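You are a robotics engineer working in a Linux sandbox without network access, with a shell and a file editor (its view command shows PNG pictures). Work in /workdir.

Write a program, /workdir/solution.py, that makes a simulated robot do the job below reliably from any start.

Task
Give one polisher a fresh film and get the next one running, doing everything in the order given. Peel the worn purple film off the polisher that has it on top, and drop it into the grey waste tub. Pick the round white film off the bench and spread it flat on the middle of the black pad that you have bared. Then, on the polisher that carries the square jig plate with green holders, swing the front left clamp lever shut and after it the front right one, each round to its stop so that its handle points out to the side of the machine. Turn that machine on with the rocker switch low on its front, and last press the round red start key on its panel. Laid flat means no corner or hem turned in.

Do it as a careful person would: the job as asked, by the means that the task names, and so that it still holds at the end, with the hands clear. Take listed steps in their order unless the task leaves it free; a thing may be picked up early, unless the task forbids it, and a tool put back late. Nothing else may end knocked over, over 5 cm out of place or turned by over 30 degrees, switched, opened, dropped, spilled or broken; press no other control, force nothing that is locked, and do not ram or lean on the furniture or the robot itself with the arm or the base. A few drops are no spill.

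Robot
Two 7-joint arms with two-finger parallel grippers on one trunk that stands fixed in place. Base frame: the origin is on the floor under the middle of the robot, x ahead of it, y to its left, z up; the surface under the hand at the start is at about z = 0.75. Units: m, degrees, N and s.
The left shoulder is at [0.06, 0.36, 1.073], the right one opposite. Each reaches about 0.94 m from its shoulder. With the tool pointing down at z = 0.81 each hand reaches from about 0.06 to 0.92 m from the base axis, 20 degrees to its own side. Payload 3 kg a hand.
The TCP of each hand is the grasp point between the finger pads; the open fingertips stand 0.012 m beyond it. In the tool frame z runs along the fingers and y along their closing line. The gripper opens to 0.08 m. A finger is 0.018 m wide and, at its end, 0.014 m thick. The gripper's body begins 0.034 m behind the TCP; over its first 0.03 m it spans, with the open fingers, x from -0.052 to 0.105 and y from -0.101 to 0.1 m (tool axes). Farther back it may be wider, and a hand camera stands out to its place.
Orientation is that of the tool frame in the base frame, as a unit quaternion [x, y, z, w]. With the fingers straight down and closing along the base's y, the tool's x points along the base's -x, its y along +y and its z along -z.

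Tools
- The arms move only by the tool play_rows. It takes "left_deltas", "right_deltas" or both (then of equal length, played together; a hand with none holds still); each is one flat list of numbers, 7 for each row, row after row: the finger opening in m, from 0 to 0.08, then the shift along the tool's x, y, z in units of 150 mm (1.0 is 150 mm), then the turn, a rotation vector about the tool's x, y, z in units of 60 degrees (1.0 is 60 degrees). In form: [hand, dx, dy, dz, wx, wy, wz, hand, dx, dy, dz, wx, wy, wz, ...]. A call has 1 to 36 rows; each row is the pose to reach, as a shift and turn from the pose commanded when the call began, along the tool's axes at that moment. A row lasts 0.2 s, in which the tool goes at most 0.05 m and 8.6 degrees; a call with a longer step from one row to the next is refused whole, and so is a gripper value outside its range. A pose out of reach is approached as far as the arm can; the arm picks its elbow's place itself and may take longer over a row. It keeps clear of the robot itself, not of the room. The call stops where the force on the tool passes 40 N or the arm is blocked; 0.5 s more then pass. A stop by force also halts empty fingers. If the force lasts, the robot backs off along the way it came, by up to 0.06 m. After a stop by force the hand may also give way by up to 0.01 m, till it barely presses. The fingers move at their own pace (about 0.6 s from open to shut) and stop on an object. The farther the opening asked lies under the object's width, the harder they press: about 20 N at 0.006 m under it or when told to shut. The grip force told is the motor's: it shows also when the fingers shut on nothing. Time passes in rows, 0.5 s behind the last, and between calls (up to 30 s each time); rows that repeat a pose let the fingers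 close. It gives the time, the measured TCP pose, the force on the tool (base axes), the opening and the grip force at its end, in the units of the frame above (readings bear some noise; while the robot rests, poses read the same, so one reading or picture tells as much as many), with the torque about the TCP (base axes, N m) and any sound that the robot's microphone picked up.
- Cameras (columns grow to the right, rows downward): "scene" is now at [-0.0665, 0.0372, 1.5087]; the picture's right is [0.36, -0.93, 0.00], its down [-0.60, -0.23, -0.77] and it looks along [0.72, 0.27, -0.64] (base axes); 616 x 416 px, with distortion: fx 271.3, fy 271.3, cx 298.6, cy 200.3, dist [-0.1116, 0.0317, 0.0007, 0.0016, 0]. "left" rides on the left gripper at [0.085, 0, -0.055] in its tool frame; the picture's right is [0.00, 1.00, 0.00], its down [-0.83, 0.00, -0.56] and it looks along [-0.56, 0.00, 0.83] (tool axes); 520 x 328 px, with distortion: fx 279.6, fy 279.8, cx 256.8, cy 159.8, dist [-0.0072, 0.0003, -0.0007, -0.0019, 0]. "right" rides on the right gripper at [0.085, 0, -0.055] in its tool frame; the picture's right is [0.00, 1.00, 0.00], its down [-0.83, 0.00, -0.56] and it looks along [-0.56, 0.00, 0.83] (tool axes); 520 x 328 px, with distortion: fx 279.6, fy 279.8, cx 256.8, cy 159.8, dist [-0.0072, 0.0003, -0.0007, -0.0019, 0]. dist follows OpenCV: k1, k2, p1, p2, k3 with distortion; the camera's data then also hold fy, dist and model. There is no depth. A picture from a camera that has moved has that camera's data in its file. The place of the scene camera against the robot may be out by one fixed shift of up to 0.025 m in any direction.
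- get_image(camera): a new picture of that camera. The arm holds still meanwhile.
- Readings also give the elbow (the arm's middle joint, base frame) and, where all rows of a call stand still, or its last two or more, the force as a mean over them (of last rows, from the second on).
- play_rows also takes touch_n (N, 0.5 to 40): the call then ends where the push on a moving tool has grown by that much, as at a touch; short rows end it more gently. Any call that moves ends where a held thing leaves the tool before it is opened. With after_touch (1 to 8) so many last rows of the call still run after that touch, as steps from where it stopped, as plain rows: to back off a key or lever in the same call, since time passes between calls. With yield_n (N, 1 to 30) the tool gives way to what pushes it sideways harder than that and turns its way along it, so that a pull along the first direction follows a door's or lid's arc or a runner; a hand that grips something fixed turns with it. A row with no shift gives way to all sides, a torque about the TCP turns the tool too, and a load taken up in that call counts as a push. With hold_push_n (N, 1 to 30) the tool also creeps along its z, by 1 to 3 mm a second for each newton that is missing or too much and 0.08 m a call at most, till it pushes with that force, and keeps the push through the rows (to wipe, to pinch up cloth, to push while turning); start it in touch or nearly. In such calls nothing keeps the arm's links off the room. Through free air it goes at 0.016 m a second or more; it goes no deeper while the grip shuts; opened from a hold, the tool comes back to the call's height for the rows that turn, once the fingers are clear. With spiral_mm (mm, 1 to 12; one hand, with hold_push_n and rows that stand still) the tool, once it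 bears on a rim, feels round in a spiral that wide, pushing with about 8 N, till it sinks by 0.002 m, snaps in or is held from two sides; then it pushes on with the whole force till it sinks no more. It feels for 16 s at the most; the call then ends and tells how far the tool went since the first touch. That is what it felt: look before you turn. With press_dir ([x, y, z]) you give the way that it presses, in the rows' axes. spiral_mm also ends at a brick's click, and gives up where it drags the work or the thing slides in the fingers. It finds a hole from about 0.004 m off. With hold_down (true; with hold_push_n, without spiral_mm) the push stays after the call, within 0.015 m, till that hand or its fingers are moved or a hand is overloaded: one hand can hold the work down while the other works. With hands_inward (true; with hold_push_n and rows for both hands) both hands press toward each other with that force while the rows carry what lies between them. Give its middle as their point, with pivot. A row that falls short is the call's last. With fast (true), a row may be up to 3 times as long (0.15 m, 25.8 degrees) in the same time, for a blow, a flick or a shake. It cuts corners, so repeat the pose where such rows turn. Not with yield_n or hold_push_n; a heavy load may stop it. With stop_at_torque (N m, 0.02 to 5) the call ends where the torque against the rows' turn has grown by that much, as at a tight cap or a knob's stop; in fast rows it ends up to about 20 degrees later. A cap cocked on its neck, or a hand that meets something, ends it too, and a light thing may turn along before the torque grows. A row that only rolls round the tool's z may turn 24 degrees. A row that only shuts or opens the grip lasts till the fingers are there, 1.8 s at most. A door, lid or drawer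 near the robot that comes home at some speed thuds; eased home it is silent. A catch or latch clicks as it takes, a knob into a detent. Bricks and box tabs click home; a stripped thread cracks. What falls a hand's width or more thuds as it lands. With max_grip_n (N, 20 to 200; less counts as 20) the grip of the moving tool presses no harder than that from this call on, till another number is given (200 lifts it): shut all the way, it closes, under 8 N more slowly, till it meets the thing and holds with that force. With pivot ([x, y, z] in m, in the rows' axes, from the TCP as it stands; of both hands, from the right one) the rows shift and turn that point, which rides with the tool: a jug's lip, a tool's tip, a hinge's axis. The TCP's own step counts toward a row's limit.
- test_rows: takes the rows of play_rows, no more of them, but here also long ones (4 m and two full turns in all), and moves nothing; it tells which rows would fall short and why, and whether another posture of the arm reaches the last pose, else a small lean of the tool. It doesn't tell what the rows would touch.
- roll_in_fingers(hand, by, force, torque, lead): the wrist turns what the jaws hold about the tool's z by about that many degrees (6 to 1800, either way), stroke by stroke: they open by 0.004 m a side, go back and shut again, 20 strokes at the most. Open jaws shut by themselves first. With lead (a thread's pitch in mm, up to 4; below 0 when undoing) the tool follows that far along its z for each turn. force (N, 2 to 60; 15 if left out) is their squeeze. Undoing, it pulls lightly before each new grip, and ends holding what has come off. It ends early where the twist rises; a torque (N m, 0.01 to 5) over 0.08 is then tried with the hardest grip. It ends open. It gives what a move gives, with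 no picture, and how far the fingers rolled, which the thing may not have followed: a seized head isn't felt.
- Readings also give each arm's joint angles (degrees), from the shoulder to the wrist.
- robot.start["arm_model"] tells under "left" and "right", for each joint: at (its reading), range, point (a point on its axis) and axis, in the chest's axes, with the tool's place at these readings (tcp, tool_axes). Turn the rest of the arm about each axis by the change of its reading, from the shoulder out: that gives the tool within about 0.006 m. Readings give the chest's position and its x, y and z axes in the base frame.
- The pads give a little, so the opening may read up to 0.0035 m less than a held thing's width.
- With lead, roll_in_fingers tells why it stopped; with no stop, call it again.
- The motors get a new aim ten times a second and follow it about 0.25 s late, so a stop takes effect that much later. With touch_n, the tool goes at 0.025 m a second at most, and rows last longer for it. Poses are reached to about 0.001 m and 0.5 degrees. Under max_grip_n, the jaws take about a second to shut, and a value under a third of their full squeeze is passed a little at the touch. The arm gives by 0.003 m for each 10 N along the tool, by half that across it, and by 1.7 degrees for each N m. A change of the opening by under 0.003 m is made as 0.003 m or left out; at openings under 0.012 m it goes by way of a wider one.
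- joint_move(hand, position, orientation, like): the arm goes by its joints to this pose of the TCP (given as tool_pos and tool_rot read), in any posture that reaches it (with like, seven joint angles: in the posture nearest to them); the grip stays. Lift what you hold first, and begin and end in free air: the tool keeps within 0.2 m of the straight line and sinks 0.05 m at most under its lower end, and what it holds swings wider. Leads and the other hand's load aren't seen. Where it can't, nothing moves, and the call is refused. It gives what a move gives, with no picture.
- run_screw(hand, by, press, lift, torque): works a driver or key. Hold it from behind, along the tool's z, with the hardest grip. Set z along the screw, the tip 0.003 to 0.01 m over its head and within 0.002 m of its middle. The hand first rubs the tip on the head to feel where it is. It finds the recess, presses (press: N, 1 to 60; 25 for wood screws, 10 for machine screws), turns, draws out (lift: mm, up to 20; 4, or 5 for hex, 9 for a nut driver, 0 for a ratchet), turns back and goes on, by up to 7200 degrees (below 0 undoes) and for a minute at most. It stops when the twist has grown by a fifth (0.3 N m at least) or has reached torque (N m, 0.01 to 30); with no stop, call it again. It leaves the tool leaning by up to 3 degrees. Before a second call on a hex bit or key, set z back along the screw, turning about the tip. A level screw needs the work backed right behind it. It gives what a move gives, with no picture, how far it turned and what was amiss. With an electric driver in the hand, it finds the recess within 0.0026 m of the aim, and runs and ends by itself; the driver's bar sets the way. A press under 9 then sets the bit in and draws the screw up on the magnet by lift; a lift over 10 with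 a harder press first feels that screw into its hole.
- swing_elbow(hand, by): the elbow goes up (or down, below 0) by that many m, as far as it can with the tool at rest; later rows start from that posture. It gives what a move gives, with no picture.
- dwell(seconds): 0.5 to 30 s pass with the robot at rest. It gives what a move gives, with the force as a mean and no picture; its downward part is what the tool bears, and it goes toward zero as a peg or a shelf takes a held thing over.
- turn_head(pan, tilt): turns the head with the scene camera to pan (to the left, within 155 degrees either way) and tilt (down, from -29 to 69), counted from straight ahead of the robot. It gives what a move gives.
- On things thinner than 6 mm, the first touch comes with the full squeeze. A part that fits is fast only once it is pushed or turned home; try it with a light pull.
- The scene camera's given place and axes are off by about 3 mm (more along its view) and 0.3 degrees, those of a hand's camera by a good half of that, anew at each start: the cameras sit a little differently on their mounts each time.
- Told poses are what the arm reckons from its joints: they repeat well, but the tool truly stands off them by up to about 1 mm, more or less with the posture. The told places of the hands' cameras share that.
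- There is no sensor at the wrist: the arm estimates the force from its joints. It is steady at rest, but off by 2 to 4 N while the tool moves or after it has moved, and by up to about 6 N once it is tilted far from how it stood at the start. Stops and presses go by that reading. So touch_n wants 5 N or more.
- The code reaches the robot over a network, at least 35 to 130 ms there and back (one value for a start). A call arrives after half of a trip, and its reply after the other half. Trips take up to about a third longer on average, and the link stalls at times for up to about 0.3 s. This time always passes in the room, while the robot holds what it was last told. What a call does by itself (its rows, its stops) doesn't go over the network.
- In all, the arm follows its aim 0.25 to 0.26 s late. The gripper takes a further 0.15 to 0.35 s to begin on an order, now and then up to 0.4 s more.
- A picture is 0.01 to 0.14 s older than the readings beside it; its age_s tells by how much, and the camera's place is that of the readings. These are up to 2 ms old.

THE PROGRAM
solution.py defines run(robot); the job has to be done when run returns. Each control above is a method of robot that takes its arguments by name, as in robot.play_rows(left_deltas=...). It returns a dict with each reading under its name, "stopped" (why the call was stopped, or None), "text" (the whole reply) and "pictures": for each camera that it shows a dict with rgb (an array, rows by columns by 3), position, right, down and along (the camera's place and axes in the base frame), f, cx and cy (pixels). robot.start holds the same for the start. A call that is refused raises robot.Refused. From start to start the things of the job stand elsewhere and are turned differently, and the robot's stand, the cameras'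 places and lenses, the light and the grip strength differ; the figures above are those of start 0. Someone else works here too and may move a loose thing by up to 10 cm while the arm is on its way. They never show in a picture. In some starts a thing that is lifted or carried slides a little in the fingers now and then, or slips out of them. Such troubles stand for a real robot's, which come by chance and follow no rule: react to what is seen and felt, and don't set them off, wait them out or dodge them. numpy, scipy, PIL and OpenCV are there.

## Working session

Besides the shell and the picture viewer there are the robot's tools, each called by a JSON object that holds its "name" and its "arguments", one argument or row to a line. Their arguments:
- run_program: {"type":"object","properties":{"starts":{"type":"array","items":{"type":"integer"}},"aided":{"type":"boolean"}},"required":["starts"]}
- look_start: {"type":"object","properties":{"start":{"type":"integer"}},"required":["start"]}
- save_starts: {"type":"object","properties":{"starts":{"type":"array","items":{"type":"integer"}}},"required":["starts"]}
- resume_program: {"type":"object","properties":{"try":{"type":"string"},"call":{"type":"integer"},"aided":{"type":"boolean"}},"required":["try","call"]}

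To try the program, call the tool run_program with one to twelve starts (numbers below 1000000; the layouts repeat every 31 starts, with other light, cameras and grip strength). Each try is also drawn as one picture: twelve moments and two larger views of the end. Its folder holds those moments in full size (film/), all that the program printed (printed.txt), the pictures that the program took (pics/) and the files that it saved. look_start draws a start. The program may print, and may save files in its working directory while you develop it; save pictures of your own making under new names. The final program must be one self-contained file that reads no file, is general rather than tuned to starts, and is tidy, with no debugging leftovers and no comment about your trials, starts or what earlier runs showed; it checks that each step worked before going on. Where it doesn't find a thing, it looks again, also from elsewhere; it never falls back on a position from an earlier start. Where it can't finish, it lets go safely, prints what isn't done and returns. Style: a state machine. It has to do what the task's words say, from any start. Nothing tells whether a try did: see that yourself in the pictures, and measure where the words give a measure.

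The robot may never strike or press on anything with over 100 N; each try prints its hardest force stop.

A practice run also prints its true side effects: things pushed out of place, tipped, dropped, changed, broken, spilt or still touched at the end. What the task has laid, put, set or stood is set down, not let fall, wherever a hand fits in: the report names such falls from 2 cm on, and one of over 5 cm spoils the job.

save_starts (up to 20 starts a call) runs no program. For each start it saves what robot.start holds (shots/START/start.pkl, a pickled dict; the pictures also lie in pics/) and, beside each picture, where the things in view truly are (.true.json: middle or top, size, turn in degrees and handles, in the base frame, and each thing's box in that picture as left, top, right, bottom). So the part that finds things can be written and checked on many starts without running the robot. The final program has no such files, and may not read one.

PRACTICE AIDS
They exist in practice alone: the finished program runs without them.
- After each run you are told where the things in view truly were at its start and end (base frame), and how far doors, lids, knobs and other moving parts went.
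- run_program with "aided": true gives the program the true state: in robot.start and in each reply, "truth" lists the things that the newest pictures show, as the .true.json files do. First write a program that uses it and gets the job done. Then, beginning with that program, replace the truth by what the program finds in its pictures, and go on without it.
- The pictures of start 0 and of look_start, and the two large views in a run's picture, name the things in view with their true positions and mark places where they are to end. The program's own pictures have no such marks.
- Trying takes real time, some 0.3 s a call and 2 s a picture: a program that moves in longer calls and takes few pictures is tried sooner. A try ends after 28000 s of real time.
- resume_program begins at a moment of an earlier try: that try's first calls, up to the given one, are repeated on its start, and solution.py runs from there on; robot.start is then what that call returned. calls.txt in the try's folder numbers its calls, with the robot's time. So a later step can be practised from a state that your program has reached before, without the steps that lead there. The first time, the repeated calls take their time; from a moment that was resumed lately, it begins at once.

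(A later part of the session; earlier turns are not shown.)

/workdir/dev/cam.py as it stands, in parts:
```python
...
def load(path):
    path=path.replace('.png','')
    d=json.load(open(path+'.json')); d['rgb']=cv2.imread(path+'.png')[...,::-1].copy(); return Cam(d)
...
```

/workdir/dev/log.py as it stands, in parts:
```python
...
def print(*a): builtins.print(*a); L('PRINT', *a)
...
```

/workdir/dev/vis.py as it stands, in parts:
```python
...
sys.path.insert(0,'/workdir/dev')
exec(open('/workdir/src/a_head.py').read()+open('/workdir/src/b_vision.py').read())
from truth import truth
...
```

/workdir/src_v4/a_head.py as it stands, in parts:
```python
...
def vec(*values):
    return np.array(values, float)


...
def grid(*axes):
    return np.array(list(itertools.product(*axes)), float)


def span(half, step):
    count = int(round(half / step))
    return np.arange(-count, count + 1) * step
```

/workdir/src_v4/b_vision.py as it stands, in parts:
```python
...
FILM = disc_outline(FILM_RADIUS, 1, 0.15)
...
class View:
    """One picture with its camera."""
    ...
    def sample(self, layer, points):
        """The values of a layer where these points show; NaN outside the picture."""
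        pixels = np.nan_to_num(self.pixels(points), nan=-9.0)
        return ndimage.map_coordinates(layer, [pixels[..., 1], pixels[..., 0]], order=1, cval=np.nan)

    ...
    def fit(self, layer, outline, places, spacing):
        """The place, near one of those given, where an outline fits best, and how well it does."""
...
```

{"name": "run_program", "arguments": {
  "starts": [219,221,95,250,233,108],
  "aided": true
}}

```text
start 219: the program ran to its end; ended at 196 s after 180 calls; force stops 0; side effects: none; picture: runs/042_start219/film.png
truly, at the start (base frame, m): polishing film middle [0.612, 0.419, 1.019], its own corners [[0.567, 0.464, 1.019], [0.567, 0.374, 1.019], [0.657, 0.374, 1.019], [0.657, 0.464, 1.019]], 100% lying open; waste water tub middle [0.309, 0.083, 0.8], turned 88.0 degrees; polishing film middle [0.34, 0.4, 0.75], its own corners [[0.295, 0.445, 0.75], [0.295, 0.355, 0.75], [0.385, 0.355, 0.75], [0.385, 0.445, 0.75]], 100% lying open; first polisher pad seat top [0.612, 0.419, 1.019], turned -90.0 degrees; front left clamp lever middle [0.508, 0.014, 1.043], turned to 115.0 degrees (shut 0.0, open 115.0); front right clamp lever middle [0.502, -0.162, 1.043], turned to 115.0 degrees (shut 0.0, open 115.0); mains switch middle [0.439, -0.152, 0.785], turned to -12.0 degrees (shut -12.0, open 12.0); start key middle [0.459, -0.125, 0.87], slid to -0.0 (shut 0.0, open 0.001); front right clamp lever middle [0.497, 0.324, 1.043], turned to 112.0 degrees (shut 0.0, open 115.0); green-holder polishing jig middle [0.611, -0.072, 1.029], turned -91.0 degrees; back right clamp lever middle [0.701, -0.181, 1.043], turned to 0.0 degrees (shut 0.0, open 115.0); front left clamp lever middle [0.501, 0.501, 1.043],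 turned to 115.0 degrees (shut 0.0, open 115.0); rubber polishing pad middle [0.612, 0.419, 1.016], turned -90.0 degrees; back right clamp lever middle [0.713, 0.326, 1.043], turned to 115.0 degrees (shut 0.0, open 115.0); platen middle [0.612, 0.419, 1.008], turned to -0.0 degrees (shut 0.0, open 360.0); back left clamp lever middle [0.708, 0.034, 1.043], turned to 0.0 degrees (shut 0.0, open 115.0)
truly, at the end (base frame, m): polishing film middle [0.612, 0.419, 1.019], its own corners [[0.567, 0.464, 1.019], [0.567, 0.374, 1.019], [0.657, 0.374, 1.019], [0.657, 0.464, 1.019]], 100% lying open; waste water tub middle [0.309, 0.083, 0.8], turned 88.0 degrees; polishing film middle [0.34, 0.411, 0.751], its own corners [[0.291, 0.451, 0.753], [0.3, 0.362, 0.752], [0.389, 0.371, 0.75], [0.38, 0.46, 0.752]], 100% lying open; first polisher pad seat top [0.612, 0.419, 1.019], turned -90.0 degrees; front left clamp lever middle [0.508, 0.014, 1.043], turned to 115.0 degrees (shut 0.0, open 115.0); front right clamp lever middle [0.502, -0.162, 1.043], turned to 115.0 degrees (shut 0.0, open 115.0); mains switch middle [0.439, -0.152, 0.785], turned to -12.0 degrees (shut -12.0, open 12.0); start key middle [0.459, -0.125, 0.87], slid to -0.0 (shut 0.0, open 0.001); mains switch middle [0.434, 0.334, 0.785], turned to 12.0 degrees (shut -12.0, open 12.0); first fibre polisher middle [0.58, 0.416, 0.912], turned -90.0 degrees; water bottle middle [0.463, 0.117, 0.828], turned -70.0 degrees; front right clamp lever middle [0.497, 0.324, 1.043], turned to 112.0 degrees (shut 0.0, open 115.0); front left clamp lever middle [0.501, 0.501, 1.043], turned to 115.0 degrees (shut 0.0, open 115.0); bottle cap middle [0.463, 0.117, 0.902], turned -70.0 degrees; platen middle [0.612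, 0.419, 1.008], turned to -0.0 degrees (shut 0.0, open 360.0); rubber polishing pad middle [0.612, 0.419, 1.016], turned -90.0 degrees
truly, parts that move: front left clamp lever turns from 0 (shut) to 115 (open) degrees: 115 at the start, 115 to 115 on the way, 115 at the end; front right clamp lever turns from 0 (shut) to 115 (open) degrees: 115 at the start, 115 to 115 on the way, 115 at the end; mains switch turns from -12 (shut) to 12 (open) degrees: -12 at the start, -12 to -12 on the way, -12 at the end; start key slides from 0 (shut) to 1 (open) mm: -0 at the start, -0 to -0 on the way, -0 at the end; front right clamp lever turns from 0 (shut) to 115 (open) degrees: 112 at the start, 112 to 112 on the way, 112 at the end; back right clamp lever turns from 0 (shut) to 115 (open) degrees: 0 at the start, 0 to 0 on the way, 0 at the end; front left clamp lever turns from 0 (shut) to 115 (open) degrees: 115 at the start, 115 to 115 on the way, 115 at the end; back right clamp lever turns from 0 (shut) to 115 (open) degrees: 115 at the start, 115 to 115 on the way, 115 at the end

start 221: the program ran to its end; ended at 180 s after 168 calls; force stops 0; side effects: none; picture: runs/042_start221/film.png
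truly, at the start (base frame, m): polishing film middle [0.712, 0.419, 1.019], its own corners [[0.667, 0.464, 1.019], [0.667, 0.374, 1.019], [0.757, 0.374, 1.019], [0.757, 0.464, 1.019]], 100% lying open; waste water tub middle [0.403, 0.146, 0.8], turned -88.0 degrees; polishing film middle [0.44, 0.4, 0.75], its own corners [[0.395, 0.445, 0.75], [0.395, 0.355, 0.75], [0.485, 0.355, 0.75], [0.485, 0.445, 0.75]], 100% lying open; first polisher pad seat top [0.712, 0.419, 1.019], turned -90.0 degrees; front left clamp lever middle [0.608, 0.014, 1.043], turned to 115.0 degrees (shut 0.0, open 115.0); front right clamp lever middle [0.602, -0.162, 1.043], turned to 115.0 degrees (shut 0.0, open 115.0); mains switch middle [0.539, -0.152, 0.785], turned to -12.0 degrees (shut -12.0, open 12.0); start key middle [0.559, -0.125, 0.87], slid to -0.0 (shut 0.0, open 0.001); front right clamp lever middle [0.597, 0.324, 1.043], turned to 112.0 degrees (shut 0.0, open 115.0); front left clamp lever middle [0.601, 0.501, 1.043], turned to 115.0 degrees (shut 0.0, open 115.0); rubber polishing pad middle [0.712, 0.419, 1.016], turned -90.0 degrees; platen middle [0.712, 0.419, 1.008], turned to -0.0 degrees (shut 0.0, open 360.0); green-holder polishing jig middle [0.711, -0.072, 1.029], turned -91.0 degrees; bottle cap middle [0.563, 0.117, 0.902], turned -70.0 degrees; start key middle [0.554, 0.362, 0.87], slid to -0.0 (shut 0.0, open 0.001); back right clamp lever middle [0.813, 0.326, 1.043], turned to 115.0 degrees (shut 0.0, open 115.0)
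truly, at the end (base frame, m): polishing film middle [0.712, 0.419, 1.019], its own corners [[0.667, 0.464, 1.019], [0.667, 0.374, 1.019], [0.757, 0.374, 1.019], [0.757, 0.464, 1.019]], 100% lying open; polishing film middle [0.441, 0.399, 0.75], its own corners [[0.395, 0.443, 0.75], [0.397, 0.354, 0.75], [0.487, 0.355, 0.75], [0.485, 0.445, 0.75]], 100% lying open; first polisher pad seat top [0.712, 0.419, 1.019], turned -90.0 degrees; front left clamp lever middle [0.608, 0.014, 1.043], turned to 115.0 degrees (shut 0.0, open 115.0); front right clamp lever middle [0.602, -0.162, 1.043], turned to 115.0 degrees (shut 0.0, open 115.0); mains switch middle [0.539, -0.152, 0.785], turned to -12.0 degrees (shut -12.0, open 12.0); start key middle [0.559, -0.125, 0.87], slid to -0.0 (shut 0.0, open 0.001); first fibre polisher middle [0.68, 0.416, 0.912], turned -90.0 degrees; front right clamp lever middle [0.597, 0.324, 1.043], turned to 112.0 degrees (shut 0.0, open 115.0); front left clamp lever middle [0.601, 0.501, 1.043], turned to 115.0 degrees (shut 0.0, open 115.0); platen middle [0.712, 0.419, 1.008], turned to -0.0 degrees (shut 0.0, open 360.0); rubber polishing pad middle [0.712, 0.419, 1.016], turned -90.0 degrees; clear plastic tub middle [0.745, 0.145, 0.787], turned -93.0 degrees; fibre connector middle [0.431, 0.8, 0.866], turned -177.0 degrees; cable tail middle [0.61, 0.773, 0.838]; bottle cap middle [0.66, -0.505, 0.902], turned -70.0 degrees
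truly, parts that move: front left clamp lever turns from 0 (shut) to 115 (open) degrees: 115 at the start, 115 to 115 on the way, 115 at the end; front right clamp lever turns from 0 (shut) to 115 (open) degrees: 115 at the start, 115 to 115 on the way, 115 at the end; mains switch turns from -12 (shut) to 12 (open) degrees: -12 at the start, -12 to -12 on the way, -12 at the end; start key slides from 0 (shut) to 1 (open) mm: -0 at the start, -0 to -0 on the way, -0 at the end; front right clamp lever turns from 0 (shut) to 115 (open) degrees: 112 at the start, 112 to 112 on the way, 112 at the end; front left clamp lever turns from 0 (shut) to 115 (open) degrees: 115 at the start, 115 to 115 on the way, 115 at the end; platen turns from 0 (shut) to 360 (open) degrees: -0 at the start, -0 to -0 on the way, -0 at the end; back right clamp lever turns from 0 (shut) to 115 (open) degrees: 115 at the start, 115 to 115 on the way, 115 at the end

start 95: the program ran to its end; ended at 184 s after 169 calls; force stops 0; side effects: none; picture: runs/042_start95/film.png
truly, at the start (base frame, m): polishing film middle [0.612, 0.419, 1.019], its own corners [[0.567, 0.464, 1.019], [0.567, 0.374, 1.019], [0.657, 0.374, 1.019], [0.657, 0.464, 1.019]], 100% lying open; waste water tub middle [0.309, 0.083, 0.8], turned 88.0 degrees; polishing film middle [0.34, 0.4, 0.75], its own corners [[0.295, 0.445, 0.75], [0.295, 0.355, 0.75], [0.385, 0.355, 0.75], [0.385, 0.445, 0.75]], 100% lying open; first polisher pad seat top [0.612, 0.419, 1.019], turned -90.0 degrees; front left clamp lever middle [0.508, 0.014, 1.043], turned to 115.0 degrees (shut 0.0, open 115.0); front right clamp lever middle [0.502, -0.162, 1.043], turned to 115.0 degrees (shut 0.0, open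 115.0); mains switch middle [0.439, -0.152, 0.785], turned to -12.0 degrees (shut -12.0, open 12.0); start key middle [0.459, -0.125, 0.87], slid to -0.0 (shut 0.0, open 0.001); back right clamp lever middle [0.701, -0.181, 1.043], turned to 0.0 degrees (shut 0.0, open 115.0); front right clamp lever middle [0.497, 0.324, 1.043], turned to 112.0 degrees (shut 0.0, open 115.0); green-holder polishing jig middle [0.611, -0.073, 1.029], turned -91.0 degrees; back left clamp lever middle [0.708, 0.034, 1.043], turned to 0.0 degrees (shut 0.0, open 115.0); back right clamp lever middle [0.713, 0.325, 1.043], turned to 115.0 degrees (shut 0.0, open 115.0); rubber polishing pad middle [0.612, 0.419, 1.016], turned -90.0 degrees; platen middle [0.612, 0.419, 1.008], turned to -0.0 degrees (shut 0.0, open 360.0); front left clamp lever middle [0.501, 0.501, 1.043], turned to 115.0 degrees (shut 0.0, open 115.0)
truly, at the end (base frame, m): polishing film middle [0.612, 0.419, 1.019], its own corners [[0.567, 0.464, 1.019], [0.567, 0.374, 1.019], [0.657, 0.374, 1.019], [0.657, 0.464, 1.019]], 100% lying open; polishing film middle [0.342, 0.41, 0.751], its own corners [[0.296, 0.453, 0.75], [0.298, 0.363, 0.75], [0.388, 0.366, 0.75], [0.385, 0.456, 0.75]], 100% lying open; first polisher pad seat top [0.612, 0.419, 1.019], turned -90.0 degrees; front left clamp lever middle [0.508, 0.014, 1.043], turned to 115.0 degrees (shut 0.0, open 115.0); front right clamp lever middle [0.502, -0.162, 1.043], turned to 115.0 degrees (shut 0.0, open 115.0); mains switch middle [0.439, -0.152, 0.785], turned to -12.0 degrees (shut -12.0, open 12.0); start key middle [0.459, -0.125, 0.87], slid to -0.0 (shut 0.0, open 0.001); mains switch middle [0.434, 0.334, 0.785], turned to 12.0 degrees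 (shut -12.0, open 12.0); first fibre polisher middle [0.58, 0.416, 0.912], turned -90.0 degrees; water bottle middle [0.463, 0.117, 0.828], turned -70.0 degrees; front right clamp lever middle [0.497, 0.324, 1.043], turned to 112.0 degrees (shut 0.0, open 115.0); front left clamp lever middle [0.501, 0.501, 1.043], turned to 115.0 degrees (shut 0.0, open 115.0); bottle cap middle [0.463, 0.117, 0.902], turned -70.0 degrees; platen middle [0.612, 0.419, 1.008], turned to -0.0 degrees (shut 0.0, open 360.0); rubber polishing pad middle [0.612, 0.419, 1.016], turned -90.0 degrees; bottle cap middle [0.56, -0.505, 0.902], turned -70.0 degrees
truly, parts that move: front left clamp lever turns from 0 (shut) to 115 (open) degrees: 115 at the start, 115 to 115 on the way, 115 at the end; front right clamp lever turns from 0 (shut) to 115 (open) degrees: 115 at the start, 115 to 115 on the way, 115 at the end; mains switch turns from -12 (shut) to 12 (open) degrees: -12 at the start, -12 to -12 on the way, -12 at the end; start key slides from 0 (shut) to 1 (open) mm: -0 at the start, -0 to -0 on the way, -0 at the end; back right clamp lever turns from 0 (shut) to 115 (open) degrees: 0 at the start, 0 to 0 on the way, 0 at the end; front right clamp lever turns from 0 (shut) to 115 (open) degrees: 112 at the start, 112 to 112 on the way, 112 at the end; back left clamp lever turns from 0 (shut) to 115 (open) degrees: 0 at the start, 0 to 0 on the way, 0 at the end; back right clamp lever turns from 0 (shut) to 115 (open) degrees: 115 at the start, 115 to 115 on the way, 115 at the end

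start 250: the program ran to its end; ended at 179 s after 169 calls; force stops 0; side effects: none; picture: runs/042_start250/film.png
truly, at the start (base frame, m): polishing film middle [0.612, 0.419, 1.019], its own corners [[0.567, 0.464, 1.019], [0.567, 0.374, 1.019], [0.657, 0.374, 1.019], [0.657, 0.464, 1.019]], 100% lying open; waste water tub middle [0.309, 0.083, 0.8], turned 88.0 degrees; polishing film middle [0.34, 0.4, 0.75], its own corners [[0.295, 0.445, 0.75], [0.295, 0.355, 0.75], [0.385, 0.355, 0.75], [0.385, 0.445, 0.75]], 100% lying open; first polisher pad seat top [0.612, 0.419, 1.019], turned -90.0 degrees; front left clamp lever middle [0.508, 0.014, 1.043], turned to 115.0 degrees (shut 0.0, open 115.0); front right clamp lever middle [0.502, -0.162, 1.043], turned to 115.0 degrees (shut 0.0, open 115.0); mains switch middle [0.439, -0.152, 0.785], turned to -12.0 degrees (shut -12.0, open 12.0); start key middle [0.459, -0.125, 0.87], slid to -0.0 (shut 0.0, open 0.001); green-holder polishing jig middle [0.611, -0.072, 1.029], turned -91.0 degrees; platen middle [0.618, -0.069, 1.008], turned to 0.0 degrees (shut 0.0, open 360.0); back right clamp lever middle [0.701, -0.181, 1.043], turned to 0.0 degrees (shut 0.0, open 115.0); back left clamp lever middle [0.708, 0.034, 1.043], turned to 0.0 degrees (shut 0.0, open 115.0); front right clamp lever middle [0.497, 0.324, 1.043], turned to 112.0 degrees (shut 0.0, open 115.0); front left clamp lever middle [0.501, 0.501, 1.043], turned to 115.0 degrees (shut 0.0, open 115.0); rubber polishing pad middle [0.612, 0.419, 1.016], turned -90.0 degrees; platen middle [0.612, 0.419, 1.008], turned to -0.0 degrees (shut 0.0, open 360.0)
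truly, at the end (base frame, m): polishing film middle [0.612, 0.419, 1.019], its own corners [[0.567, 0.464, 1.019], [0.567, 0.374, 1.019], [0.657, 0.374, 1.019], [0.657, 0.464, 1.019]], 100% lying open; polishing film middle [0.339, 0.395, 0.75], its own corners [[0.295, 0.44, 0.75], [0.294, 0.35, 0.75], [0.384, 0.35, 0.75], [0.384, 0.44, 0.75]], 100% lying open; first polisher pad seat top [0.612, 0.419, 1.019], turned -90.0 degrees; front left clamp lever middle [0.508, 0.014, 1.043], turned to 115.0 degrees (shut 0.0, open 115.0); front right clamp lever middle [0.502, -0.162, 1.043], turned to 115.0 degrees (shut 0.0, open 115.0); mains switch middle [0.439, -0.152, 0.785], turned to -12.0 degrees (shut -12.0, open 12.0); start key middle [0.459, -0.125, 0.87], slid to -0.0 (shut 0.0, open 0.001); first fibre polisher middle [0.58, 0.416, 0.912], turned -90.0 degrees; water bottle middle [0.463, 0.117, 0.828], turned -70.0 degrees; front right clamp lever middle [0.497, 0.324, 1.043], turned to 112.0 degrees (shut 0.0, open 115.0); front left clamp lever middle [0.501, 0.501, 1.043], turned to 115.0 degrees (shut 0.0, open 115.0); bottle cap middle [0.463, 0.117, 0.902], turned -70.0 degrees; platen middle [0.612, 0.419, 1.008], turned to -0.0 degrees (shut 0.0, open 360.0); rubber polishing pad middle [0.612, 0.419, 1.016], turned -90.0 degrees; rubber polishing pad middle [0.647, 0.197, 0.815], turned -93.0 degrees; rubber polishing pad middle [0.647, 0.191, 0.815], turned -93.0 degrees
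truly, parts that move: front left clamp lever turns from 0 (shut) to 115 (open) degrees: 115 at the start, 115 to 115 on the way, 115 at the end; front right clamp lever turns from 0 (shut) to 115 (open) degrees: 115 at the start, 115 to 115 on the way, 115 at the end; mains switch turns from -12 (shut) to 12 (open) degrees: -12 at the start, -12 to -12 on the way, -12 at the end; start key slides from 0 (shut) to 1 (open) mm: -0 at the start, -0 to -0 on the way, -0 at the end; platen turns from 0 (shut) to 360 (open) degrees: 0 at the start, 0 to 0 on the way, 0 at the end; back right clamp lever turns from 0 (shut) to 115 (open) degrees: 0 at the start, 0 to 115 on the way, 115 at the end; back left clamp lever turns from 0 (shut) to 115 (open) degrees: 0 at the start, 0 to 115 on the way, 115 at the end; front right clamp lever turns from 0 (shut) to 115 (open) degrees: 112 at the start, 112 to 112 on the way, 112 at the end

start 233: the program ran to its end; ended at 176 s after 169 calls; force stops 0; side effects: none; picture: runs/042_start233/film.png
truly, at the start (base frame, m): polishing film middle [0.712, 0.419, 1.019], its own corners [[0.667, 0.464, 1.019], [0.667, 0.374, 1.019], [0.757, 0.374, 1.019], [0.757, 0.464, 1.019]], 100% lying open; waste water tub middle [0.421, 0.194, 0.8], turned 93.0 degrees; polishing film middle [0.44, 0.4, 0.75], its own corners [[0.395, 0.445, 0.75], [0.395, 0.355, 0.75], [0.485, 0.355, 0.75], [0.485, 0.445, 0.75]], 100% lying open; first polisher pad seat top [0.712, 0.419, 1.019], turned -90.0 degrees; front left clamp lever middle [0.608, 0.014, 1.043], turned to 115.0 degrees (shut 0.0, open 115.0); front right clamp lever middle [0.602, -0.162, 1.043], turned to 115.0 degrees (shut 0.0, open 115.0);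 mains switch middle [0.539, -0.152, 0.785], turned to -12.0 degrees (shut -12.0, open 12.0); start key middle [0.559, -0.125, 0.87], slid to -0.0 (shut 0.0, open 0.001); front right clamp lever middle [0.597, 0.324, 1.043], turned to 112.0 degrees (shut 0.0, open 115.0); front left clamp lever middle [0.601, 0.501, 1.043], turned to 115.0 degrees (shut 0.0, open 115.0); green-holder polishing jig middle [0.711, -0.072, 1.029], turned -91.0 degrees; platen middle [0.718, -0.069, 1.008], turned to 0.0 degrees (shut 0.0, open 360.0); rubber polishing pad middle [0.712, 0.419, 1.016], turned -90.0 degrees; back right clamp lever middle [0.801, -0.181, 1.043], turned to 0.0 degrees (shut 0.0, open 115.0); platen middle [0.712, 0.419, 1.008], turned to -0.0 degrees (shut 0.0, open 360.0); back right clamp lever middle [0.813, 0.326, 1.043], turned to 115.0 degrees (shut 0.0, open 115.0)
truly, at the end (base frame, m): polishing film middle [0.712, 0.419, 1.019], its own corners [[0.667, 0.464, 1.019], [0.667, 0.374, 1.019], [0.757, 0.374, 1.019], [0.757, 0.464, 1.019]], 100% lying open; waste water tub middle [0.421, 0.194, 0.8], turned 93.0 degrees; polishing film middle [0.445, 0.4, 0.751], its own corners [[0.401, 0.446, 0.751], [0.399, 0.356, 0.75], [0.489, 0.354, 0.75], [0.491, 0.444, 0.75]], 100% lying open; first polisher pad seat top [0.712, 0.419, 1.019], turned -90.0 degrees; front left clamp lever middle [0.608, 0.014, 1.043], turned to 115.0 degrees (shut 0.0, open 115.0); front right clamp lever middle [0.602, -0.162, 1.043], turned to 115.0 degrees (shut 0.0, open 115.0); mains switch middle [0.539, -0.152, 0.785], turned to -12.0 degrees (shut -12.0, open 12.0); start key middle [0.559, -0.125, 0.87], slid to -0.0 (shut 0.0, open 0.001); mains switch middle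 [0.534, 0.334, 0.785], turned to 12.0 degrees (shut -12.0, open 12.0); first fibre polisher middle [0.68, 0.416, 0.912], turned -90.0 degrees; front right clamp lever middle [0.597, 0.324, 1.043], turned to 112.0 degrees (shut 0.0, open 115.0); front left clamp lever middle [0.601, 0.501, 1.043], turned to 115.0 degrees (shut 0.0, open 115.0); platen middle [0.712, 0.419, 1.008], turned to -0.0 degrees (shut 0.0, open 360.0); rubber polishing pad middle [0.712, 0.419, 1.016], turned -90.0 degrees; clear plastic tub middle [0.745, 0.145, 0.787], turned -93.0 degrees; fibre connector middle [0.431, 0.8, 0.866], turned -177.0 degrees
truly, parts that move: front left clamp lever turns from 0 (shut) to 115 (open) degrees: 115 at the start, 115 to 115 on the way, 115 at the end; front right clamp lever turns from 0 (shut) to 115 (open) degrees: 115 at the start, 115 to 115 on the way, 115 at the end; mains switch turns from -12 (shut) to 12 (open) degrees: -12 at the start, -12 to -12 on the way, -12 at the end; start key slides from 0 (shut) to 1 (open) mm: -0 at the start, -0 to -0 on the way, -0 at the end; front right clamp lever turns from 0 (shut) to 115 (open) degrees: 112 at the start, 112 to 112 on the way, 112 at the end; front left clamp lever turns from 0 (shut) to 115 (open) degrees: 115 at the start, 115 to 115 on the way, 115 at the end; platen turns from 0 (shut) to 360 (open) degrees: 0 at the start, 0 to 0 on the way, 0 at the end; back right clamp lever turns from 0 (shut) to 115 (open) degrees: 0 at the start, 0 to 0 on the way, 0 at the end

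start 108: the program ran to its end; ended at 190 s after 168 calls; force stops 0; side effects: none; picture: runs/042_start108/film.png
truly, at the start (base frame, m): polishing film middle [0.762, 0.469, 1.019], its own corners [[0.717, 0.514, 1.019], [0.717, 0.424, 1.019], [0.807, 0.424, 1.019], [0.807, 0.514, 1.019]], 100% lying open; waste water tub middle [0.481, 0.157, 0.8], turned -91.0 degrees; polishing film middle [0.49, 0.45, 0.75], its own corners [[0.445, 0.495, 0.75], [0.445, 0.405, 0.75], [0.535, 0.405, 0.75], [0.535, 0.495, 0.75]], 100% lying open; first polisher pad seat top [0.762, 0.469, 1.019], turned -90.0 degrees; front left clamp lever middle [0.658, 0.064, 1.043], turned to 115.0 degrees (shut 0.0, open 115.0); front right clamp lever middle [0.652, -0.112, 1.043], turned to 115.0 degrees (shut 0.0, open 115.0); mains switch middle [0.589, -0.102, 0.785], turned to -12.0 degrees (shut -12.0, open 12.0); start key middle [0.609, -0.075, 0.87], slid to -0.0 (shut 0.0, open 0.001); front right clamp lever middle [0.647, 0.374, 1.043], turned to 112.0 degrees (shut 0.0, open 115.0); front left clamp lever middle [0.651, 0.551, 1.043], turned to 115.0 degrees (shut 0.0, open 115.0); rubber polishing pad middle [0.762, 0.469, 1.016], turned -90.0 degrees; platen middle [0.762, 0.469, 1.008], turned to -0.0 degrees (shut 0.0, open 360.0); green-holder polishing jig middle [0.761, -0.023, 1.029], turned -91.0 degrees; platen middle [0.768, -0.02, 1.008], turned to 0.0 degrees (shut 0.0, open 360.0); back right clamp lever middle [0.863, 0.375, 1.043], turned to 115.0 degrees (shut 0.0, open 115.0); start key middle [0.604, 0.411, 0.87], slid to -0.0 (shut 0.0, open 0.001)
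truly, at the end (base frame, m): polishing film middle [0.762, 0.469, 1.019], its own corners [[0.717, 0.514, 1.019], [0.717, 0.424, 1.019], [0.807, 0.424, 1.019], [0.807, 0.514, 1.019]], 100% lying open; polishing film middle [0.494, 0.458, 0.75], its own corners [[0.448, 0.502, 0.75], [0.45, 0.412, 0.75], [0.54, 0.414, 0.75], [0.537, 0.504, 0.75]], 100% lying open; first polisher pad seat top [0.762, 0.469, 1.019], turned -90.0 degrees; front left clamp lever middle [0.658, 0.064, 1.043], turned to 115.0 degrees (shut 0.0, open 115.0); front right clamp lever middle [0.652, -0.112, 1.043], turned to 115.0 degrees (shut 0.0, open 115.0); mains switch middle [0.589, -0.102, 0.785], turned to -12.0 degrees (shut -12.0, open 12.0); start key middle [0.609, -0.075, 0.87], slid to -0.0 (shut 0.0, open 0.001); first fibre polisher middle [0.73, 0.466, 0.912], turned -90.0 degrees; front right clamp lever middle [0.647, 0.374, 1.043], turned to 112.0 degrees (shut 0.0, open 115.0); front left clamp lever middle [0.651, 0.551, 1.043], turned to 115.0 degrees (shut 0.0, open 115.0); platen middle [0.762, 0.469, 1.008], turned to -0.0 degrees (shut 0.0, open 360.0); rubber polishing pad middle [0.762, 0.469, 1.016], turned -90.0 degrees; fibre connector middle [0.481, 0.85, 0.866], turned -177.0 degrees; clear plastic tub middle [0.795, 0.195, 0.787], turned -93.0 degrees; cable tail middle [0.66, 0.823, 0.838]; fibre connector middle [0.568, 0.839, 0.93], turned -151.0 degrees
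truly, parts that move: front left clamp lever turns from 0 (shut) to 115 (open) degrees: 115 at the start, 115 to 115 on the way, 115 at the end; front right clamp lever turns from 0 (shut) to 115 (open) degrees: 115 at the start, 115 to 115 on the way, 115 at the end; mains switch turns from -12 (shut) to 12 (open) degrees: -12 at the start, -12 to -12 on the way, -12 at the end; start key slides from 0 (shut) to 1 (open) mm: -0 at the start, -0 to -0 on the way, -0 at the end; front right clamp lever turns from 0 (shut) to 115 (open) degrees: 112 at the start, 112 to 112 on the way, 112 at the end; front left clamp lever turns from 0 (shut) to 115 (open) degrees: 115 at the start, 115 to 115 on the way, 115 at the end; platen turns from 0 (shut) to 360 (open) degrees: -0 at the start, -0 to -0 on the way, -0 at the end; platen turns from 0 (shut) to 360 (open) degrees: 0 at the start, 0 to 0 on the way, 0 at the end
```

```bash
cd /workdir; for d in runs/042_*; do echo $d; grep '^X' $d/log.txt | python3 -c "
import sys,json
for l in sys.stdin:
    r=json.loads(l[2:]); print('%d:b%d t%d c%s;'%(r['n'],r['before'],r['top'],','.join(map(str,r['c']))),end=' ')
print()"; done; ls runs/042_start95
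```

```text
runs/042_start108
0:b0 t19 c5,1,12,1; 1:b0 t17 c0,0,0,0; 2:b0 t21 c0,0,0,0; 3:b0 t16 c0,0,0,0; 4:b0 t18 c0,0,0,0; 5:b0 t16 c14,0,0,0; 6:b0 t18 c0,1,0,0; 7:b0 t18 c0,0,0,0; 8:b0 t15 c0,0,0,0; 9:b1 t18 c0,1,0,0; 10:b2 t19 c0,0,0,0; 11:b2 t17 c0,0,0,0; 12:b2 t17 c0,0,0,0; 13:b1 t20 c0,1,0,0; 14:b1 t19 c0,0,0,0; 15:b2 t19 c0,0,0,0; 16:b2 t20 c0,0,0,0; 17:b2 t20 c0,0,0,0; 18:b2 t17 c0,0,0,0; 19:b1 t16 c0,0,0,0; 20:b2 t1 c0,1,0,0; 21:b2 t20 c0,1,0,0; 
runs/042_start219
0:b0 t14 c0,0,0,0; 1:b0 t17 c0,0,0,0; 2:b0 t0 c0,0,0,0; 3:b0 t16 c14,0,0,0; 4:b0 t19 c13,0,0,0; 5:b0 t0 c0,0,0,0; 6:b0 t23 c13,0,14,0; 7:b0 t21 c4,0,14,1; 8:b0 t19 c0,0,0,0; 9:b2 t18 c0,0,0,0; 10:b2 t18 c3,0,11,1; 11:b2 t20 c13,0,13,0; 12:b2 t18 c0,0,0,0; 13:b0 t17 c15,0,12,1; 14:b2 t18 c0,0,0,1; 15:b2 t18 c0,1,0,0; 16:b3 t20 c0,0,0,0; 17:b2 t19 c1,0,0,0; 18:b2 t20 c1,1,0,0; 19:b2 t20 c0,0,0,0; 20:b2 t21 c1,1,0,0; 21:b2 t20 c0,0,0,0; 
runs/042_start221
0:b0 t17 c0,0,0,0; 1:b0 t20 c0,0,0,0; 2:b0 t18 c0,0,0,0; 3:b0 t17 c0,0,0,0; 4:b0 t18 c0,0,0,0; 5:b0 t18 c0,0,0,0; 6:b0 t17 c0,0,0,0; 7:b0 t18 c0,0,0,0; 8:b0 t19 c0,0,0,0; 9:b0 t17 c0,0,0,0; 10:b0 t14 c0,0,0,0; 11:b0 t0 c0,0,0,0; 12:b0 t16 c0,0,0,0; 13:b0 t20 c0,0,0,0; 14:b0 t18 c0,0,0,0; 15:b0 t20 c0,0,0,0; 16:b0 t18 c0,0,0,0; 17:b0 t16 c0,1,0,0; 18:b0 t18 c0,0,0,0; 19:b0 t20 c0,0,0,0; 20:b0 t18 c0,0,0,1; 21:b0 t17 c0,0,0,0; 
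runs/042_start233
0:b0 t17 c0,0,0,0; 1:b0 t16 c0,0,0,0; 2:b0 t18 c0,0,0,0; 3:b0 t16 c0,0,0,0; 4:b0 t17 c0,0,0,0; 5:b0 t20 c0,0,0,0; 6:b0 t17 c0,0,0,0; 7:b0 t16 c15,0,0,1; 8:b1 t20 c0,0,1,0; 9:b1 t18 c0,0,0,0; 10:b2 t17 c0,0,0,0; 11:b2 t18 c0,1,0,0; 12:b3 t20 c0,0,5,0; 13:b3 t18 c0,0,0,0; 14:b2 t19 c0,0,0,0; 15:b2 t19 c0,0,0,0; 16:b3 t18 c0,0,0,0; 17:b2 t20 c0,0,0,0; 18:b2 t19 c0,0,0,0; 19:b3 t16 c0,0,0,0; 20:b3 t24 c0,1,1,2; 21:b2 t19 c0,0,0,0; 
runs/042_start250
0:b0 t0 c0,0,0,0; 1:b0 t16 c0,0,0,0; 2:b0 t17 c0,0,0,0; 3:b0 t16 c0,0,0,0; 4:b0 t18 c0,0,0,0; 5:b0 t16 c0,0,0,0; 6:b0 t21 c0,3,1,15; 7:b1 t19 c0,0,0,0; 8:b2 t17 c0,0,0,0; 9:b2 t19 c0,0,0,0; 10:b2 t20 c0,0,0,0; 11:b2 t21 c0,0,0,0; 12:b2 t21 c0,1,0,0; 13:b2 t20 c0,1,0,0; 14:b2 t1 c0,0,0,0; 15:b2 t19 c0,0,0,0; 16:b2 t20 c0,0,0,0; 17:b2 t19 c0,1,0,0; 18:b2 t19 c0,0,0,0; 19:b2 t20 c0,1,0,0; 20:b2 t21 c0,0,0,0; 21:b2 t19 c0,0,0,0; 
runs/042_start95
0:b0 t20 c0,0,0,0; 1:b0 t16 c0,0,0,0; 2:b0 t19 c0,0,0,0; 3:b0 t17 c0,0,0,0; 4:b0 t16 c0,0,0,0; 5:b0 t18 c0,0,0,0; 6:b0 t19 c0,0,0,0; 7:b0 t15 c0,0,0,0; 8:b0 t18 c0,0,0,0; 9:b0 t24 c0,3,1,14; 10:b2 t20 c0,0,0,0; 11:b2 t20 c0,0,0,0; 12:b2 t19 c0,0,0,0; 13:b2 t20 c0,0,0,0; 14:b2 t19 c0,0,0,0; 15:b2 t20 c0,0,0,0; 16:b2 t19 c0,0,0,0; 17:b2 t20 c0,0,0,0; 18:b2 t19 c0,0,0,0; 19:b2 t19 c0,0,0,0; 20:b2 t18 c0,0,0,0; 21:b2 t18 c0,0,0,0; 
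calls.txt
film
film.png
log.txt
onsets.pkl
pics
printed.txt
solution.py
```

```bash
cd /workdir; cat > dev/t47.py <<'EOF'
import pickle, numpy as np, cv2, sys
D={s:pickle.load(open(f'runs/042_start{s}/onsets.pkl','rb')) for s in (108,219,221,233,250,95)}
sel=[(108,1),(108,0),(108,5),(219,1),(219,3),(219,7),(250,1),(250,6),(250,0),(233,1),(233,7),(233,12)]
ims=[]
for s,n in sel:
    d=D[s][n]; im=np.array(d['p1']['rgb'],np.uint8)[:,:,::-1].copy()
    cv2.putText(im,f"{s}/{n} t{d['rec']['top']} {d['rec']['c']}",(5,320),0,0.6,(0,0,255),2); ims.append(im)
m=np.vstack([np.hstack(ims[i:i+3]) for i in range(0,12,3)]); cv2.imwrite('dev/m1.png',m)
EOF
python3 dev/t47.py
```

```text
(no output)
```

View /workdir/dev/m1.png

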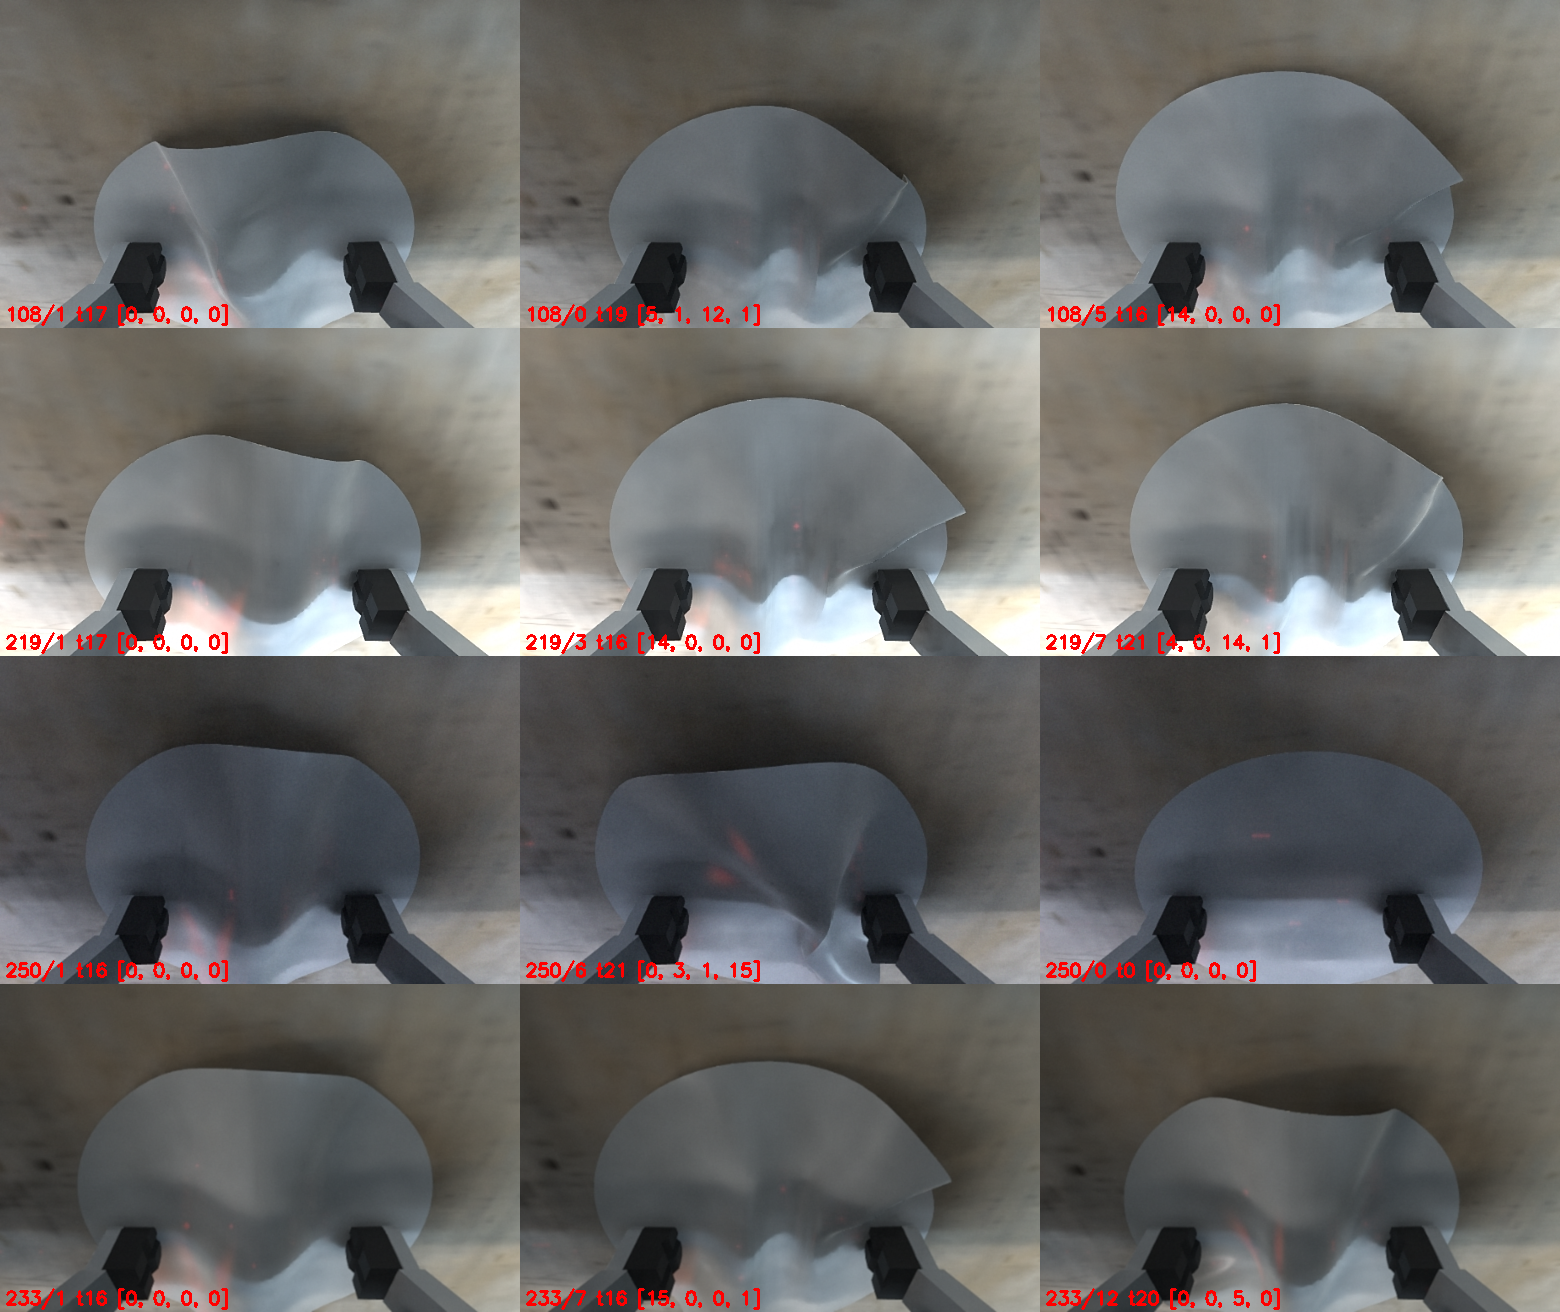

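```bash
cd /workdir; cat dev/vis.py | head -20; cat > dev/t48.py <<'EOF'
import pickle, numpy as np, cv2, sys
exec(open('src/a_head.py').read()+open('src/b_vision.py').read())
import matplotlib; matplotlib.use('Agg'); import matplotlib.pyplot as plt
D={s:pickle.load(open(f'runs/042_start{s}/onsets.pkl','rb')) for s in (108,219,221,233,250,95)}
ang=np.radians(np.arange(-90,91,7.5)); rad=np.arange(0.03,0.08,0.0005)
dirs=np.stack([-np.cos(ang),np.sin(ang),0*ang],1)
def prof(v,c):
    p=v.sample(v.paleness,c+dirs[:,None]*rad[None,:,None]); s=np.nan_to_num(p[:,:-4]-p[:,4:]); return rad[2:-2][s.argmax(1)]
fig,ax=plt.subplots(1,4,figsize=(18,6),sharey=True)
for s in D:
    for d in D[s]:
        r=d['rec']; c=r['c']; k=3 if r['top']<5 else 1 if max(c[0],c[2])>8 else 2 if max(c[1],c[3])>8 else 0
        v0=View(d['p0']); m=vec(*d['pos'][:2],0.75); pl,q=v0.fit(v0.paleness,FILM,np.append(m,0)+grid(span(0.008,0.008),span(0.008,0.008),[0],[0]),0.008)
        v=View(d['p1']); ax[k].plot(np.degrees(ang),prof(v,pl[:3])*1e3,alpha=0.4)
for a,t in zip(ax,['good','twist02','twist13','flat']): a.set_title(t); a.grid()
plt.tight_layout(); plt.savefig('dev/m1.png',dpi=80)
EOF
python3 dev/t48.py
```

```text
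import sys, json, pickle, time
sys.path.insert(0,'/workdir/dev')
exec(open('/workdir/src/a_head.py').read()+open('/workdir/src/b_vision.py').read())
from truth import truth
def loadv(path):
    path=path.replace('.png','')
    d=json.load(open(path+'.json')); d['rgb']=cv2.imread(path+'.png')[...,::-1].copy(); v=View(d); v.rgb=d['rgb']; return v
def draw(v,outline,place,col=(0,255,0),im=None):
    im=np.ascontiguousarray(v.rgb[...,::-1]) if im is None else im
    for u in v.pixels(to_base(place,outline.points)):
        if np.isfinite(u).all() and np.abs(u).max()<3000: cv2.circle(im,(int(round(u[0])),int(round(u[1]))),1,col,-1)
    return im
np.set_printoptions(precision=4,suppress=True,linewidth=200)Traceback (most recent call last):
  File "/workdir/dev/t48.py", line 3, in <module>
    import matplotlib; matplotlib.use('Agg'); import matplotlib.pyplot as plt
    ^^^^^^^^^^^^^^^^^
ModuleNotFoundError: No module named 'matplotlib'
```

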